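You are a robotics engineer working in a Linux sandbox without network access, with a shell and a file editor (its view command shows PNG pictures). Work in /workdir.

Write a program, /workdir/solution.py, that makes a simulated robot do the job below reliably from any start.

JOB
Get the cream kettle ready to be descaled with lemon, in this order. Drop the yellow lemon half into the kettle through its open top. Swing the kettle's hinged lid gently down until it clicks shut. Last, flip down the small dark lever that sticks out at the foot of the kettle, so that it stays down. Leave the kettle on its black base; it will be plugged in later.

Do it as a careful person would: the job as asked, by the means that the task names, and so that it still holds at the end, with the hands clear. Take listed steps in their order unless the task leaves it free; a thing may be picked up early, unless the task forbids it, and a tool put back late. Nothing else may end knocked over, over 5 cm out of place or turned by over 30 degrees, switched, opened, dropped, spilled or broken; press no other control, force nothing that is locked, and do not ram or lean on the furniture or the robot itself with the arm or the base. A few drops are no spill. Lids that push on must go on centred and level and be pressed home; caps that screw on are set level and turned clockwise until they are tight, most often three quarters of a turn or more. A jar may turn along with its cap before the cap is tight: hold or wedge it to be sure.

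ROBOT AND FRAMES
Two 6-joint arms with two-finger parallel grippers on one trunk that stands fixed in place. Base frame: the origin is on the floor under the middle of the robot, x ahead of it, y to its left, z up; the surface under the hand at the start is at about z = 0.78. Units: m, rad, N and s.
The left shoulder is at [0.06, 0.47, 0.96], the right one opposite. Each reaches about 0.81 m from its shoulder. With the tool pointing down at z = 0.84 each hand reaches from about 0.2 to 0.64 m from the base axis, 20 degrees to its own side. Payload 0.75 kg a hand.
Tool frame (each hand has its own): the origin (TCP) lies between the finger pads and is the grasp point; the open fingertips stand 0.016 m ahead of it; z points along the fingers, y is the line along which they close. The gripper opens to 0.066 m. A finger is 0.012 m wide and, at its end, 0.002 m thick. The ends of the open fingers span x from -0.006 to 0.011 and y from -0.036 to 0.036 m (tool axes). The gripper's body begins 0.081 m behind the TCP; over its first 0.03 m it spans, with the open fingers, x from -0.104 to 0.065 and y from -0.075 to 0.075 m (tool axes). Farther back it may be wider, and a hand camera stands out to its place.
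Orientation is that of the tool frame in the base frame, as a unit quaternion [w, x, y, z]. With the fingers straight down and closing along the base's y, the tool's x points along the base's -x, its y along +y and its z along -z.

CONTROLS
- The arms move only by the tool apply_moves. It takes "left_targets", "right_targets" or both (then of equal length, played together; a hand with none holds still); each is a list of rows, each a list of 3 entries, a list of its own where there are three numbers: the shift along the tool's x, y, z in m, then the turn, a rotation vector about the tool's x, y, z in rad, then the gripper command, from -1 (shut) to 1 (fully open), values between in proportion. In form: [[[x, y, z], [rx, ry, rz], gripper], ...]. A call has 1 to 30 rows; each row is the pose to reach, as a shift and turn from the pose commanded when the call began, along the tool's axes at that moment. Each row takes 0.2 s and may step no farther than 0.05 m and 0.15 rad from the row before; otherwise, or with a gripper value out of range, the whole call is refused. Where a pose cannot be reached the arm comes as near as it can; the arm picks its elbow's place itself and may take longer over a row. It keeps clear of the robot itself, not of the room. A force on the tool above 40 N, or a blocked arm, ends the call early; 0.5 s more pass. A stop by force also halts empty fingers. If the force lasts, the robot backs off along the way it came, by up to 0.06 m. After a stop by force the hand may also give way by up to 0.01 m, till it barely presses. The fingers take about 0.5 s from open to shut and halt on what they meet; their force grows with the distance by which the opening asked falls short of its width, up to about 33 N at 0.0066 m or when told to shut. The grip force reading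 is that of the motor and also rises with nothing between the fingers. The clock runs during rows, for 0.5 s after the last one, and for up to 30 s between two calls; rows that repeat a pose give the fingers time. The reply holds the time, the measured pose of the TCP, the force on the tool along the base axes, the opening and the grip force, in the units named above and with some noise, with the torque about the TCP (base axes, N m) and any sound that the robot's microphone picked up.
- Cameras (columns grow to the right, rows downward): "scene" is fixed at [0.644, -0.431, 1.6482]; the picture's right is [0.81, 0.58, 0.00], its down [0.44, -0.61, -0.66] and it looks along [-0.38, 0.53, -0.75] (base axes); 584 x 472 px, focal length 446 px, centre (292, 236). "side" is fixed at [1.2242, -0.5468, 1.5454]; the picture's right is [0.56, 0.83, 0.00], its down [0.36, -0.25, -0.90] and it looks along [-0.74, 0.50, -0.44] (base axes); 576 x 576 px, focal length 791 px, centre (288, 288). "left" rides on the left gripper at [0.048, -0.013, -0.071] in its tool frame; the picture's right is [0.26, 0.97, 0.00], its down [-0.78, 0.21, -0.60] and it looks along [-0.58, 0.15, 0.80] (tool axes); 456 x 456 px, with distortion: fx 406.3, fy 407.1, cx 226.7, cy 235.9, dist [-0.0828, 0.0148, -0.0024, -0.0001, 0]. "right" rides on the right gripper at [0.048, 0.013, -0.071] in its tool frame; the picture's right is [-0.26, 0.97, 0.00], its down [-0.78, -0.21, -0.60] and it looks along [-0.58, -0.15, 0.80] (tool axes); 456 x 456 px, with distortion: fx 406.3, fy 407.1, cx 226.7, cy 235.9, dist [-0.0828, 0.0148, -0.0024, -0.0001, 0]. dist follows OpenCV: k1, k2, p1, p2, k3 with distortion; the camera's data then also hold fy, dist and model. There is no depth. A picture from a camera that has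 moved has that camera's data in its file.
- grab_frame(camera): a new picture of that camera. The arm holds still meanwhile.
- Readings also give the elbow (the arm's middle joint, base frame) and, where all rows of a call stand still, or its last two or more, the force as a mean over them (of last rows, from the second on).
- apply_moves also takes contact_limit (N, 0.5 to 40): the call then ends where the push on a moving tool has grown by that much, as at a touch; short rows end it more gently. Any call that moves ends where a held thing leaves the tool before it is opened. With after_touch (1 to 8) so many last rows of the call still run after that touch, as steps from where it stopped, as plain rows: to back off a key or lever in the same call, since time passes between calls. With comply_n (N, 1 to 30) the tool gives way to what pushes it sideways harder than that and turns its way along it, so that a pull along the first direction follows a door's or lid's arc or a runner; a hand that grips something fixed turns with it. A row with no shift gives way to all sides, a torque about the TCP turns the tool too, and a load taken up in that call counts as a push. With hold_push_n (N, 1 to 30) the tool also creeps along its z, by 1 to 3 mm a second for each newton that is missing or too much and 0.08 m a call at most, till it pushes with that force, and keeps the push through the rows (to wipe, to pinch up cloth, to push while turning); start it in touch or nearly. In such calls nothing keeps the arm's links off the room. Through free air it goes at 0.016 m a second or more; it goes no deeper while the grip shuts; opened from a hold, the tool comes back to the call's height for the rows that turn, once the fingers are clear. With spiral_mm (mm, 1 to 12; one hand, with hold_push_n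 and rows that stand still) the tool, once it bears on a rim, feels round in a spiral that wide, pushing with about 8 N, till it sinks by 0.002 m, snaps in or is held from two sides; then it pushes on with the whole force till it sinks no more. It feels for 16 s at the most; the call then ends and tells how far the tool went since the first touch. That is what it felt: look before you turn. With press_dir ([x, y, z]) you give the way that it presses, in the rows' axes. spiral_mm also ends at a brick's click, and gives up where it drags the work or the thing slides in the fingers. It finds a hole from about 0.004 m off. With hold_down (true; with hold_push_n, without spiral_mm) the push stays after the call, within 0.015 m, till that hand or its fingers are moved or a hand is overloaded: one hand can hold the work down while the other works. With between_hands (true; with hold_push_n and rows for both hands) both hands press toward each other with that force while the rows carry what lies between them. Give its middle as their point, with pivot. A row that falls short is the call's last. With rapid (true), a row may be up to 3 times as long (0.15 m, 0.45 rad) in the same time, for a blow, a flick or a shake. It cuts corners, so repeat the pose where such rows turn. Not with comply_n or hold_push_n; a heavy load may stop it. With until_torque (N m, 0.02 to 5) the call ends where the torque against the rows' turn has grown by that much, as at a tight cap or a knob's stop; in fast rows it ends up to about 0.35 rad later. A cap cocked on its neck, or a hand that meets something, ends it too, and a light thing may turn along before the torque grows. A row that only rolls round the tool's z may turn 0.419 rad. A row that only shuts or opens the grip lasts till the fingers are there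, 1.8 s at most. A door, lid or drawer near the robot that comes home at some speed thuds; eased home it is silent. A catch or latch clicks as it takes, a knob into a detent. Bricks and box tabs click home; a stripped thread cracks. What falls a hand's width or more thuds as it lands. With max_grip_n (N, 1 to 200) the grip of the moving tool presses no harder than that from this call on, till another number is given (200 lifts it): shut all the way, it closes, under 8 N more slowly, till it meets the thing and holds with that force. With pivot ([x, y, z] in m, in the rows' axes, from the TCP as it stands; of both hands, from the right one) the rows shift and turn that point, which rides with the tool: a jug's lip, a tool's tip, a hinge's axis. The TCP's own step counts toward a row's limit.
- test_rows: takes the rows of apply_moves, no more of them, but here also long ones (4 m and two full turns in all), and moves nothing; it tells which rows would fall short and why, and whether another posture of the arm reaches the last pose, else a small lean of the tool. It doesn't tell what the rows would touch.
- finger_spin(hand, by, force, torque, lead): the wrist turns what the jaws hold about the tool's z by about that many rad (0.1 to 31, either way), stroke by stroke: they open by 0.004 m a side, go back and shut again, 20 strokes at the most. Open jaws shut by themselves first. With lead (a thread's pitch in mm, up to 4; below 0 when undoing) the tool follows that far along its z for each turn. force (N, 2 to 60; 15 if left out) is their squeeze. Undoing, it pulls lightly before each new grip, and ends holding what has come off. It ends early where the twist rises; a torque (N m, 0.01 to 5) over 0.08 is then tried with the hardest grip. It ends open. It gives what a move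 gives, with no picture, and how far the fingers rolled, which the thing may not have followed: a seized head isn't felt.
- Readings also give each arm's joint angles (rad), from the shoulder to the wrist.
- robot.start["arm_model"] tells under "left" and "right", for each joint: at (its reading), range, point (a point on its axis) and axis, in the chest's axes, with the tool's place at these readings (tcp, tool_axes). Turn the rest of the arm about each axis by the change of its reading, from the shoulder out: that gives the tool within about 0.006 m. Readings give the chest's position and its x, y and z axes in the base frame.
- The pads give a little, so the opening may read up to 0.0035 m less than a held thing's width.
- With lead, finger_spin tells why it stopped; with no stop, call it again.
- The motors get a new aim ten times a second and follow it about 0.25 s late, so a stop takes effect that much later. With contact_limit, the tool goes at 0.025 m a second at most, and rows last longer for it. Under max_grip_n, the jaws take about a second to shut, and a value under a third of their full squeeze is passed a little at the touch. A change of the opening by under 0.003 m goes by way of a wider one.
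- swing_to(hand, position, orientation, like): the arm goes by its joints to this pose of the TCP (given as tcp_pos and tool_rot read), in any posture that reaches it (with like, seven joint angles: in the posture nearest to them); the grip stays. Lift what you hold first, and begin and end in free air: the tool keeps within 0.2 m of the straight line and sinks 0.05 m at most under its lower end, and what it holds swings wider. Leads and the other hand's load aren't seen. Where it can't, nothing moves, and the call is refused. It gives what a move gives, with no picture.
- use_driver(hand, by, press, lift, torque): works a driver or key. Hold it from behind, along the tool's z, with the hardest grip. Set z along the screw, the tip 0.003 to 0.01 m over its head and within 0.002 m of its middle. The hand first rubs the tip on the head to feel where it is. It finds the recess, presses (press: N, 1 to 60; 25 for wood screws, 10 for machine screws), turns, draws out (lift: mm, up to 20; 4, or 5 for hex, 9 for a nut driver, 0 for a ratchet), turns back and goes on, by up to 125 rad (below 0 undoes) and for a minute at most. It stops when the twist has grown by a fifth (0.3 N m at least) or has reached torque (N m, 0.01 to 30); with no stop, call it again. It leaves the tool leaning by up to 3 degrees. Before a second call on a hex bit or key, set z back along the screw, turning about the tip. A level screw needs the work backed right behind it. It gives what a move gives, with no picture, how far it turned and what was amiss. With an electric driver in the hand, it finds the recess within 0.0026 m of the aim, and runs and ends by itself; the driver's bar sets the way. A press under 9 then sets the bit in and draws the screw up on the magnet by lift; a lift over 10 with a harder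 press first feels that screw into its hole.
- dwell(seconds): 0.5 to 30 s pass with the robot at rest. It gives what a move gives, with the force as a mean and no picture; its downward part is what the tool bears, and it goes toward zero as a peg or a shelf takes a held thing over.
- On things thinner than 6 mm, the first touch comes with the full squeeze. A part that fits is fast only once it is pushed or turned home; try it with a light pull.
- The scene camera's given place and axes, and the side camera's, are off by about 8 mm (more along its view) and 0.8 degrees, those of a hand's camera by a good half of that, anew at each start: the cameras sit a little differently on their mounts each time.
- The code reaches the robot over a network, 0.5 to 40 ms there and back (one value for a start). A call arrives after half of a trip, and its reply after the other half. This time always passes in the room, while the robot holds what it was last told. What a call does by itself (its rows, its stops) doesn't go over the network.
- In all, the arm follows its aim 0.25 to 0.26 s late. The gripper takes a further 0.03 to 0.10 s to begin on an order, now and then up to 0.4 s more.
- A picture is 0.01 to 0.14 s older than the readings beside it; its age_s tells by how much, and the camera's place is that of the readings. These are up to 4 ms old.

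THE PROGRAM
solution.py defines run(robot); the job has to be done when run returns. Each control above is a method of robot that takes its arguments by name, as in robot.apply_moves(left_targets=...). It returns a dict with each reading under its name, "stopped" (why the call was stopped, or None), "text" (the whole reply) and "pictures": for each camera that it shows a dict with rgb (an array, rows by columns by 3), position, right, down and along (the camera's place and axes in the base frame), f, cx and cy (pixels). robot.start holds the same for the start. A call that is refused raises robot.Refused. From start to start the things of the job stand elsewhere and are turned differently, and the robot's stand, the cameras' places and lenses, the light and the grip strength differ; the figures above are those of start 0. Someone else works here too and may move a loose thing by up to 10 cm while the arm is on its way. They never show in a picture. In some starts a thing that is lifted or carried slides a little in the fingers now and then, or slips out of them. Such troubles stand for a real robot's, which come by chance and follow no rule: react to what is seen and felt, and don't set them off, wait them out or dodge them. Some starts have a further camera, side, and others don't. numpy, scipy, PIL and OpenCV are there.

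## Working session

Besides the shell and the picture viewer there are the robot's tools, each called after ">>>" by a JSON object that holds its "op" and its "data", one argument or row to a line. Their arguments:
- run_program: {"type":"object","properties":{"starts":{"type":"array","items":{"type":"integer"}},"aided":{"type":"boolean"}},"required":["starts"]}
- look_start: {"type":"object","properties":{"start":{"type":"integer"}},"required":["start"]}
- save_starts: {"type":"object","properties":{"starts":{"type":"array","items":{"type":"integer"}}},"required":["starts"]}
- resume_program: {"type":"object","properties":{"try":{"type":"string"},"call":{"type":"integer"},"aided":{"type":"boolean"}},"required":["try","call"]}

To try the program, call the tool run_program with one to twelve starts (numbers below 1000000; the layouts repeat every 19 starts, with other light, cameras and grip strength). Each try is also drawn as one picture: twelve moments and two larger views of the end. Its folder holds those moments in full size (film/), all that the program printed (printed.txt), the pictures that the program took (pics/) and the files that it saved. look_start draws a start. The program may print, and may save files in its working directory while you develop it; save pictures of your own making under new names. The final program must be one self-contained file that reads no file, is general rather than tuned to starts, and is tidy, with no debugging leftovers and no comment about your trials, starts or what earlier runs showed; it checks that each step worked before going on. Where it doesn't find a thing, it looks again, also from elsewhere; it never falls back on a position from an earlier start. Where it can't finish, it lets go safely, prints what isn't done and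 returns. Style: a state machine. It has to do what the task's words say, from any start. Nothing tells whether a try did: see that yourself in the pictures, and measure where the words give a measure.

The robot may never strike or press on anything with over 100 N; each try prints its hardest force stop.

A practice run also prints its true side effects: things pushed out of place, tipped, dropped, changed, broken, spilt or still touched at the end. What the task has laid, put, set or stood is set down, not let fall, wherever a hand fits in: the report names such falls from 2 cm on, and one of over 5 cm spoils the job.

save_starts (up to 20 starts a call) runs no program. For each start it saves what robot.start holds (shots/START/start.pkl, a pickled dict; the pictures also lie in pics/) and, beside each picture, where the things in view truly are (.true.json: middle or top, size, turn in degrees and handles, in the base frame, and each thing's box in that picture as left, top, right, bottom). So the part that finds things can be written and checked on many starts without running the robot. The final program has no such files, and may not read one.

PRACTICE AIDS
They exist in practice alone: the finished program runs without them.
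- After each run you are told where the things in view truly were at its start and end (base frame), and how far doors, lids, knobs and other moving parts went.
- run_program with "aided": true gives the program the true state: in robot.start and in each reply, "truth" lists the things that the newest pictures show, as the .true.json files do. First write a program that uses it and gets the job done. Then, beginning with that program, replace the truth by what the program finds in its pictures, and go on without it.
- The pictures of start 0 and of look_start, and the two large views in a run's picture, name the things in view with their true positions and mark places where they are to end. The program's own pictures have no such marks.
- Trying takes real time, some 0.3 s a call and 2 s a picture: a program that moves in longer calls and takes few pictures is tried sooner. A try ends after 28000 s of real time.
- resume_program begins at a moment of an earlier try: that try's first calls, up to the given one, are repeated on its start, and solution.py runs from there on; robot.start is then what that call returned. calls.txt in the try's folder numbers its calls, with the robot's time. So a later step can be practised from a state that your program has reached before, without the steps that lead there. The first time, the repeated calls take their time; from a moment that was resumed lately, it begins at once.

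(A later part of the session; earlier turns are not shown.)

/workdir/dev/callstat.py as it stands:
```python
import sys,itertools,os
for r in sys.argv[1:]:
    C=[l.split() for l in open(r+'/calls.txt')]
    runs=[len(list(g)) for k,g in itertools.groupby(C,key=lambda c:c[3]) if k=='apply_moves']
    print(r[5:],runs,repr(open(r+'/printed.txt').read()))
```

View /workdir/runs/033_start503/film.png

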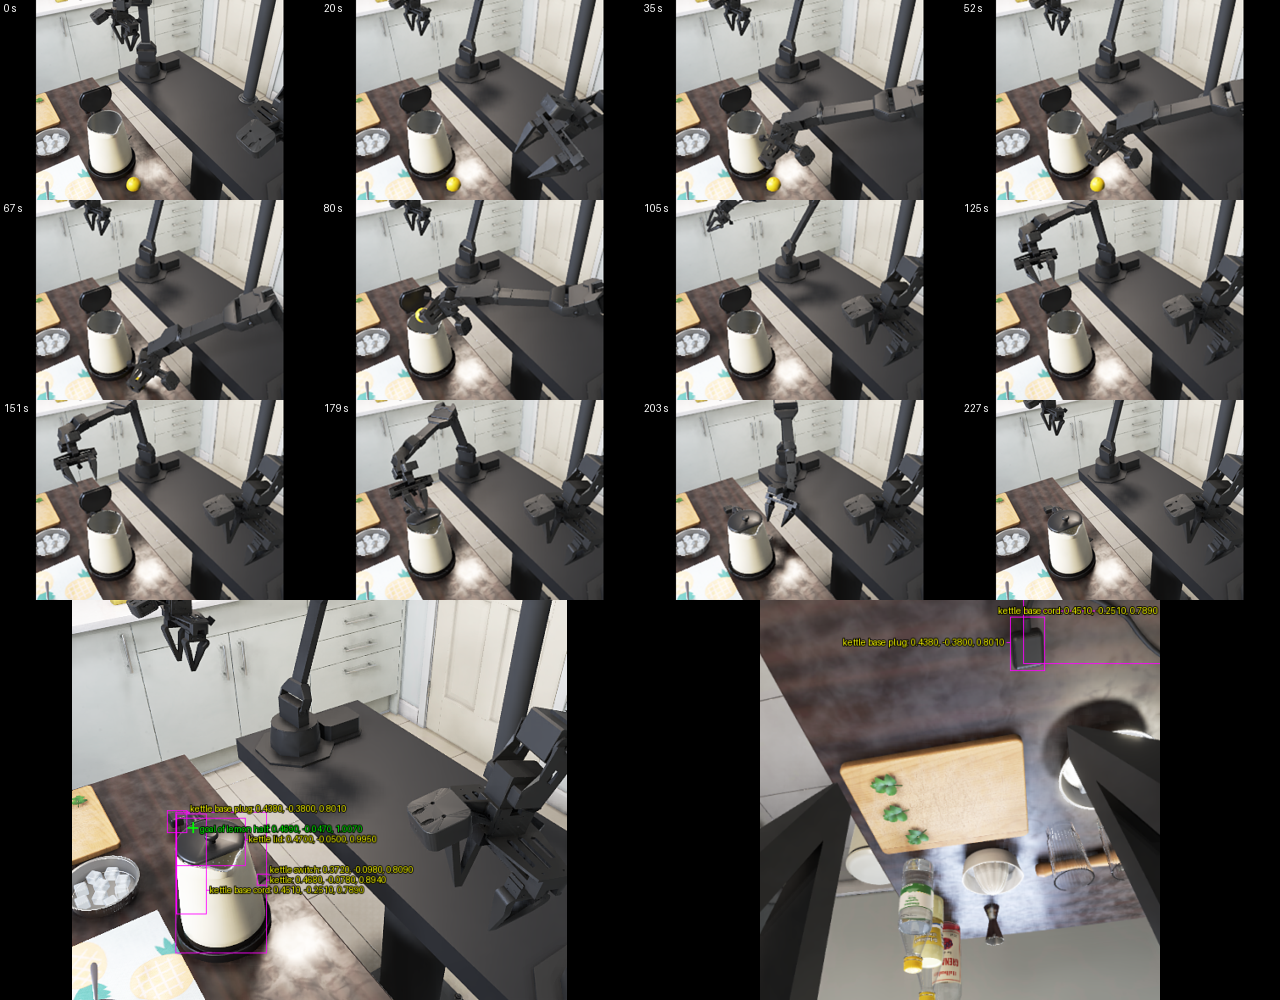

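>>> {"op": "run_program", "data": {
  "starts": [510,511,512,513,514,515,516,517,518]
}}

```text
start 510: the program ran to its end; ended at 165 s after 101 calls; force stops 0; side effects: none; picture: runs/034_start510/film.png
truly, at the start (base frame, m): lemon half middle [0.454, 0.151, 0.797], turned -174.0 degrees; kettle middle [0.42, -0.082, 0.894], turned -90.0 degrees; kettle lid middle [0.421, -0.103, 1.052], turned to 81.8 degrees (shut 0.0, open 82.0); kettle switch middle [0.323, -0.106, 0.818], turned to 0.0 degrees (shut 0.0, open 14.0); kettle base middle [0.42, -0.05, 0.791], turned -90.0 degrees; kettle base cord middle [0.401, -0.251, 0.789]
truly, at the end (base frame, m): lemon half middle [0.426, -0.068, 0.827], turned 172.0 degrees; kettle middle [0.419, -0.08, 0.894], turned -91.0 degrees; kettle lid middle [0.42, -0.052, 0.995], turned to -0.0 degrees (shut 0.0, open 82.0); kettle switch middle [0.323, -0.101, 0.809], turned to 14.0 degrees (shut 0.0, open 14.0); kettle base plug middle [0.388, -0.38, 0.801], turned -90.0 degrees; kettle base cord middle [0.401, -0.251, 0.788]
truly, parts that move: kettle lid turns from 0 (shut) to 82 (open) degrees: 81.8 at the start, -0 to 82 on the way, -0 at the end; kettle switch turns from 0 (shut) to 14 (open) degrees: 0 at the start, 0 to 14 on the way, 14 at the end; left table drawer slides from 0 (shut) to 320 (open) mm: 0 at the start, 0 to 0 on the way, 0 at the end; right table drawer slides from 0 (shut) to 320 (open) mm: 0 at the start, 0 to 0 on the way, 0 at the end

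start 511: the program ran to its end; ended at 169 s after 103 calls; force stops 0; side effects: none; picture: runs/034_start511/film.png
truly, at the start (base frame, m): lemon half middle [0.355, 0.241, 0.797], turned -48.0 degrees; kettle middle [0.42, -0.081, 0.894], turned -90.0 degrees; kettle lid middle [0.421, -0.103, 1.052], turned to 81.8 degrees (shut 0.0, open 82.0); kettle switch middle [0.323, -0.106, 0.818], turned to 0.0 degrees (shut 0.0, open 14.0); kettle base cord middle [0.401, -0.251, 0.789]; ribbed glass middle [0.35, 0.82, 1.388], turned -90.0 degrees; kettle base plug middle [0.388, -0.38, 0.801], turned -90.0 degrees; kettle base middle [0.42, -0.05, 0.791], turned -90.0 degrees
truly, at the end (base frame, m): lemon half middle [0.432, -0.073, 0.827], turned -60.0 degrees; kettle middle [0.42, -0.08, 0.894], turned -91.0 degrees; kettle lid middle [0.421, -0.052, 0.995], turned to -0.0 degrees (shut 0.0, open 82.0); kettle switch middle [0.324, -0.102, 0.809], turned to 14.0 degrees (shut 0.0, open 14.0); kettle base plug middle [0.388, -0.38, 0.801], turned -90.0 degrees; kettle base cord middle [0.401, -0.251, 0.789]; black grape middle [0.565, 0.464, 0.79], turned -174.0 degrees; black grape middle [0.56, 0.491, 0.791], turned 67.0 degrees; black grape middle [0.574, 0.44, 0.791], turned -83.0 degrees; ice cube middle [0.566, -0.302, 0.792], turned 147.0 degrees
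truly, parts that move: kettle lid turns from 0 (shut) to 82 (open) degrees: 81.8 at the start, -0 to 81.8 on the way, -0 at the end; kettle switch turns from 0 (shut) to 14 (open) degrees: 0 at the start, 0 to 14 on the way, 14 at the end; left table drawer slides from 0 (shut) to 320 (open) mm: 0 at the start, 0 to 0 on the way, 0 at the end; right table drawer slides from 0 (shut) to 320 (open) mm: 0 at the start, 0 to 0 on the way, 0 at the end

start 512: the program ran to its end; ended at 161 s after 97 calls; force stops 0; side effects: none; picture: runs/034_start512/film.png
truly, at the start (base frame, m): lemon half middle [0.353, 0.095, 0.797], turned -163.0 degrees; kettle middle [0.42, -0.081, 0.894], turned -90.0 degrees; kettle lid middle [0.421, -0.103, 1.052], turned to 81.8 degrees (shut 0.0, open 82.0); kettle switch middle [0.323, -0.106, 0.818], turned to 0.0 degrees (shut 0.0, open 14.0); kettle base cord middle [0.401, -0.251, 0.789]; kettle base plug middle [0.388, -0.38, 0.801], turned -90.0 degrees; kettle base middle [0.42, -0.05, 0.791], turned -90.0 degrees
truly, at the end (base frame, m): lemon half middle [0.43, -0.065, 0.827], turned -169.0 degrees; kettle middle [0.417, -0.077, 0.894], turned -93.0 degrees; kettle lid middle [0.42, -0.049, 0.995], turned to -0.0 degrees (shut 0.0, open 82.0); kettle switch middle [0.321, -0.094, 0.809], turned to 14.0 degrees (shut 0.0, open 14.0); kettle base plug middle [0.388, -0.38, 0.801], turned -90.0 degrees; kettle base cord middle [0.401, -0.251, 0.789]
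truly, parts that move: kettle lid turns from 0 (shut) to 82 (open) degrees: 81.8 at the start, -0 to 81.8 on the way, -0 at the end; kettle switch turns from 0 (shut) to 14 (open) degrees: 0 at the start, 0 to 14 on the way, 14 at the end; right table drawer slides from 0 (shut) to 320 (open) mm: 0 at the start, 0 to 0 on the way, 0 at the end

start 513: the program ran to its end; ended at 169 s after 102 calls; force stops 0; side effects: none; picture: runs/034_start513/film.png
truly, at the start (base frame, m): lemon half middle [0.487, 0.147, 0.797], turned 91.0 degrees; kettle middle [0.47, -0.132, 0.894], turned -90.0 degrees; kettle lid middle [0.471, -0.153, 1.052], turned to 81.8 degrees (shut 0.0, open 82.0); kettle switch middle [0.373, -0.156, 0.818], turned to 0.0 degrees (shut 0.0, open 14.0); kettle base cord middle [0.451, -0.301, 0.789]; kettle base middle [0.47, -0.1, 0.791], turned -90.0 degrees
truly, at the end (base frame, m): lemon half middle [0.489, -0.144, 0.827], turned 74.0 degrees; kettle middle [0.47, -0.131, 0.894], turned -91.0 degrees; kettle lid middle [0.471, -0.103, 0.995], turned to -0.0 degrees (shut 0.0, open 82.0); kettle switch middle [0.374, -0.153, 0.809], turned to 14.0 degrees (shut 0.0, open 14.0); kettle base plug middle [0.438, -0.43, 0.801], turned -90.0 degrees; kettle base cord middle [0.451, -0.301, 0.789]
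truly, parts that move: kettle lid turns from 0 (shut) to 82 (open) degrees: 81.8 at the start, -0 to 82 on the way, -0 at the end; kettle switch turns from 0 (shut) to 14 (open) degrees: 0 at the start, 0 to 14 on the way, 14 at the end; right table drawer slides from 0 (shut) to 320 (open) mm: 0 at the start, 0 to 0 on the way, 0 at the end

start 514: the program ran to its end; ended at 164 s after 99 calls; force stops 0; side effects: none; picture: runs/034_start514/film.png
truly, at the start (base frame, m): lemon half middle [0.459, 0.249, 0.797], turned -152.0 degrees; kettle middle [0.47, -0.082, 0.894], turned -90.0 degrees; kettle lid middle [0.471, -0.103, 1.052], turned to 81.8 degrees (shut 0.0, open 82.0); kettle switch middle [0.373, -0.106, 0.818], turned to 0.0 degrees (shut 0.0, open 14.0); kettle base cord middle [0.451, -0.251, 0.789]; kettle base plug middle [0.438, -0.38, 0.801], turned -90.0 degrees; kettle base middle [0.47, -0.05, 0.791], turned -90.0 degrees
truly, at the end (base frame, m): lemon half middle [0.472, -0.063, 0.827], turned 169.0 degrees; kettle middle [0.469, -0.082, 0.894], turned -91.0 degrees; kettle lid middle [0.47, -0.054, 0.995], turned to -0.0 degrees (shut 0.0, open 82.0); kettle switch middle [0.373, -0.104, 0.809], turned to 14.0 degrees (shut 0.0, open 14.0); kettle base plug middle [0.438, -0.38, 0.801], turned -90.0 degrees; kettle base cord middle [0.451, -0.251, 0.789]
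truly, parts that move: kettle lid turns from 0 (shut) to 82 (open) degrees: 81.8 at the start, -0 to 82 on the way, -0 at the end; kettle switch turns from 0 (shut) to 14 (open) degrees: 0 at the start, 0 to 14 on the way, 14 at the end; left table drawer slides from 0 (shut) to 320 (open) mm: 0 at the start, 0 to 0 on the way, 0 at the end; right table drawer slides from 0 (shut) to 320 (open) mm: 0 at the start, 0 to 0 on the way, 0 at the end

start 515: the program ran to its end; ended at 173 s after 104 calls; force stops 0; side effects: none; picture: runs/034_start515/film.png
truly, at the start (base frame, m): lemon half middle [0.466, 0.121, 0.797], turned 78.0 degrees; kettle middle [0.52, -0.082, 0.894], turned -90.0 degrees; kettle lid middle [0.521, -0.103, 1.052], turned to 81.8 degrees (shut 0.0, open 82.0); kettle switch middle [0.423, -0.106, 0.818], turned to 0.0 degrees (shut 0.0, open 14.0)
truly, at the end (base frame, m): lemon half middle [0.54, -0.072, 0.827], turned 92.0 degrees; kettle middle [0.519, -0.08, 0.894], turned -91.0 degrees; kettle lid middle [0.52, -0.052, 0.995], turned to -0.0 degrees (shut 0.0, open 82.0); kettle switch middle [0.423, -0.101, 0.809], turned to 14.0 degrees (shut 0.0, open 14.0); kettle base plug middle [0.488, -0.38, 0.801], turned -90.0 degrees; kettle base cord middle [0.501, -0.251, 0.789]
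truly, parts that move: kettle lid turns from 0 (shut) to 82 (open) degrees: 81.8 at the start, -0 to 82 on the way, -0 at the end; kettle switch turns from 0 (shut) to 14 (open) degrees: 0 at the start, 0 to 14 on the way, 14 at the end; right table drawer slides from 0 (shut) to 320 (open) mm: 0 at the start, 0 to 0 on the way, 0 at the end

start 516: the program ran to its end; ended at 164 s after 99 calls; force stops 0; side effects: none; picture: runs/034_start516/film.png
truly, at the start (base frame, m): lemon half middle [0.416, 0.099, 0.797], turned 156.0 degrees; kettle middle [0.47, -0.081, 0.894], turned -90.0 degrees; kettle lid middle [0.471, -0.103, 1.052], turned to 81.8 degrees (shut 0.0, open 82.0); kettle switch middle [0.373, -0.106, 0.818], turned to 0.0 degrees (shut 0.0, open 14.0); ribbed glass middle [0.4, 0.82, 1.388], turned -90.0 degrees; kettle base cord middle [0.451, -0.251, 0.789]; kettle base plug middle [0.438, -0.38, 0.801], turned -90.0 degrees; ribbed glass middle [0.5, 0.82, 1.388], turned -90.0 degrees
truly, at the end (base frame, m): lemon half middle [0.498, -0.084, 0.827], turned 165.0 degrees; kettle middle [0.468, -0.078, 0.894], turned -92.0 degrees; kettle lid middle [0.47, -0.05, 0.995], turned to -0.0 degrees (shut 0.0, open 82.0); kettle switch middle [0.372, -0.098, 0.809], turned to 14.0 degrees (shut 0.0, open 14.0); kettle base plug middle [0.438, -0.38, 0.801], turned -90.0 degrees; kettle base cord middle [0.451, -0.251, 0.788]
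truly, parts that move: kettle lid turns from 0 (shut) to 82 (open) degrees: 81.8 at the start, -0 to 81.8 on the way, -0 at the end; kettle switch turns from 0 (shut) to 14 (open) degrees: 0 at the start, 0 to 14 on the way, 14 at the end; right table drawer slides from 0 (shut) to 320 (open) mm: 0 at the start, 0 to 0 on the way, 0 at the end; left table drawer slides from 0 (shut) to 320 (open) mm: 0 at the start, 0 to 0 on the way, 0 at the end

start 517: the program ran to its end; ended at 162 s after 97 calls; force stops 0; side effects: none; picture: runs/034_start517/film.png
truly, at the start (base frame, m): lemon half middle [0.501, 0.202, 0.797], turned -87.0 degrees; kettle middle [0.52, -0.081, 0.894], turned -90.0 degrees; kettle lid middle [0.521, -0.103, 1.052], turned to 81.8 degrees (shut 0.0, open 82.0); kettle switch middle [0.423, -0.106, 0.818], turned to 0.0 degrees (shut 0.0, open 14.0); kettle base cord middle [0.501, -0.251, 0.789]
truly, at the end (base frame, m): lemon half middle [0.544, -0.088, 0.827], turned -94.0 degrees; kettle middle [0.518, -0.079, 0.894], turned -92.0 degrees; kettle lid middle [0.52, -0.051, 0.995], turned to -0.0 degrees (shut 0.0, open 82.0); kettle switch middle [0.422, -0.099, 0.809], turned to 14.0 degrees (shut 0.0, open 14.0); kettle base plug middle [0.488, -0.38, 0.801], turned -90.0 degrees
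truly, parts that move: kettle lid turns from 0 (shut) to 82 (open) degrees: 81.8 at the start, -0 to 81.8 on the way, -0 at the end; kettle switch turns from 0 (shut) to 14 (open) degrees: 0 at the start, 0 to 14 on the way, 14 at the end; right table drawer slides from 0 (shut) to 320 (open) mm: 0 at the start, 0 to 0 on the way, 0 at the end

start 518: the program ran to its end; ended at 164 s after 98 calls; force stops 0; side effects: none; picture: runs/034_start518/film.png
truly, at the start (base frame, m): lemon half middle [0.494, 0.145, 0.797], turned -164.0 degrees; kettle middle [0.52, -0.031, 0.894], turned -90.0 degrees; kettle lid middle [0.521, -0.053, 1.052], turned to 81.8 degrees (shut 0.0, open 82.0); kettle switch middle [0.423, -0.056, 0.818], turned to 0.0 degrees (shut 0.0, open 14.0); kettle base plug middle [0.488, -0.33, 0.801], turned -90.0 degrees
truly, at the end (base frame, m): lemon half middle [0.528, -0.013, 0.827], turned -171.0 degrees; kettle middle [0.519, -0.028, 0.894], turned -92.0 degrees; kettle lid middle [0.52, 0.0, 0.995], turned to -0.0 degrees (shut 0.0, open 82.0); kettle switch middle [0.422, -0.048, 0.809], turned to 14.0 degrees (shut 0.0, open 14.0); kettle base plug middle [0.488, -0.33, 0.801], turned -90.0 degrees
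truly, parts that move: kettle lid turns from 0 (shut) to 82 (open) degrees: 81.8 at the start, -0 to 81.8 on the way, -0 at the end; kettle switch turns from 0 (shut) to 14 (open) degrees: 0 at the start, 0 to 14 on the way, 14 at the end
```

```bash
cd /workdir && python dev/callstat.py runs/034_* | cut -c1-170; cmp solution.py runs/034_start518/solution.py && cmp solution.py runs/033_start500/solution.py && echo same; grep -n "^import\|^from" solution.py
```

```text
034_start510 [2, 1, 1, 1, 1, 1, 1, 11, 2, 2, 1, 1, 1, 1, 1, 1, 3, 30, 1, 1, 11, 1] ''
034_start511 [2, 1, 1, 1, 1, 1, 1, 2, 1, 1, 11, 2, 2, 1, 1, 1, 1, 1, 1, 3, 27, 1, 1, 9, 1] ''
034_start512 [2, 1, 1, 1, 1, 1, 1, 11, 2, 2, 1, 1, 1, 1, 1, 1, 3, 27, 1, 1, 10, 1] ''
034_start513 [2, 1, 1, 1, 1, 1, 1, 11, 2, 2, 1, 1, 1, 1, 1, 1, 1, 1, 4, 26, 1, 1, 11, 1] ''
034_start514 [2, 1, 1, 1, 1, 1, 1, 11, 2, 2, 1, 1, 1, 1, 1, 1, 3, 28, 1, 1, 11, 1] ''
034_start515 [2, 1, 1, 1, 1, 1, 1, 11, 2, 2, 1, 1, 1, 1, 1, 1, 1, 4, 29, 1, 1, 12, 1] ''
034_start516 [2, 1, 1, 1, 1, 1, 1, 11, 2, 2, 1, 1, 1, 1, 1, 1, 3, 27, 1, 1, 12, 1] ''
034_start517 [2, 1, 1, 1, 1, 1, 1, 11, 2, 2, 1, 1, 1, 1, 1, 1, 3, 27, 1, 1, 10, 1] ''
034_start518 [2, 1, 1, 1, 1, 1, 1, 11, 2, 2, 1, 1, 1, 1, 1, 1, 4, 27, 1, 1, 10, 1] ''
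same
9:import itertools
10:from collections import Counter, namedtuple
11:from enum import Enum, auto
13:import cv2
14:import numpy as np
15:from scipy.interpolate import CubicSpline
16:from scipy.optimize import least_squares
17:from scipy.spatial import ConvexHull
18:from scipy.spatial.transform import Rotation
```

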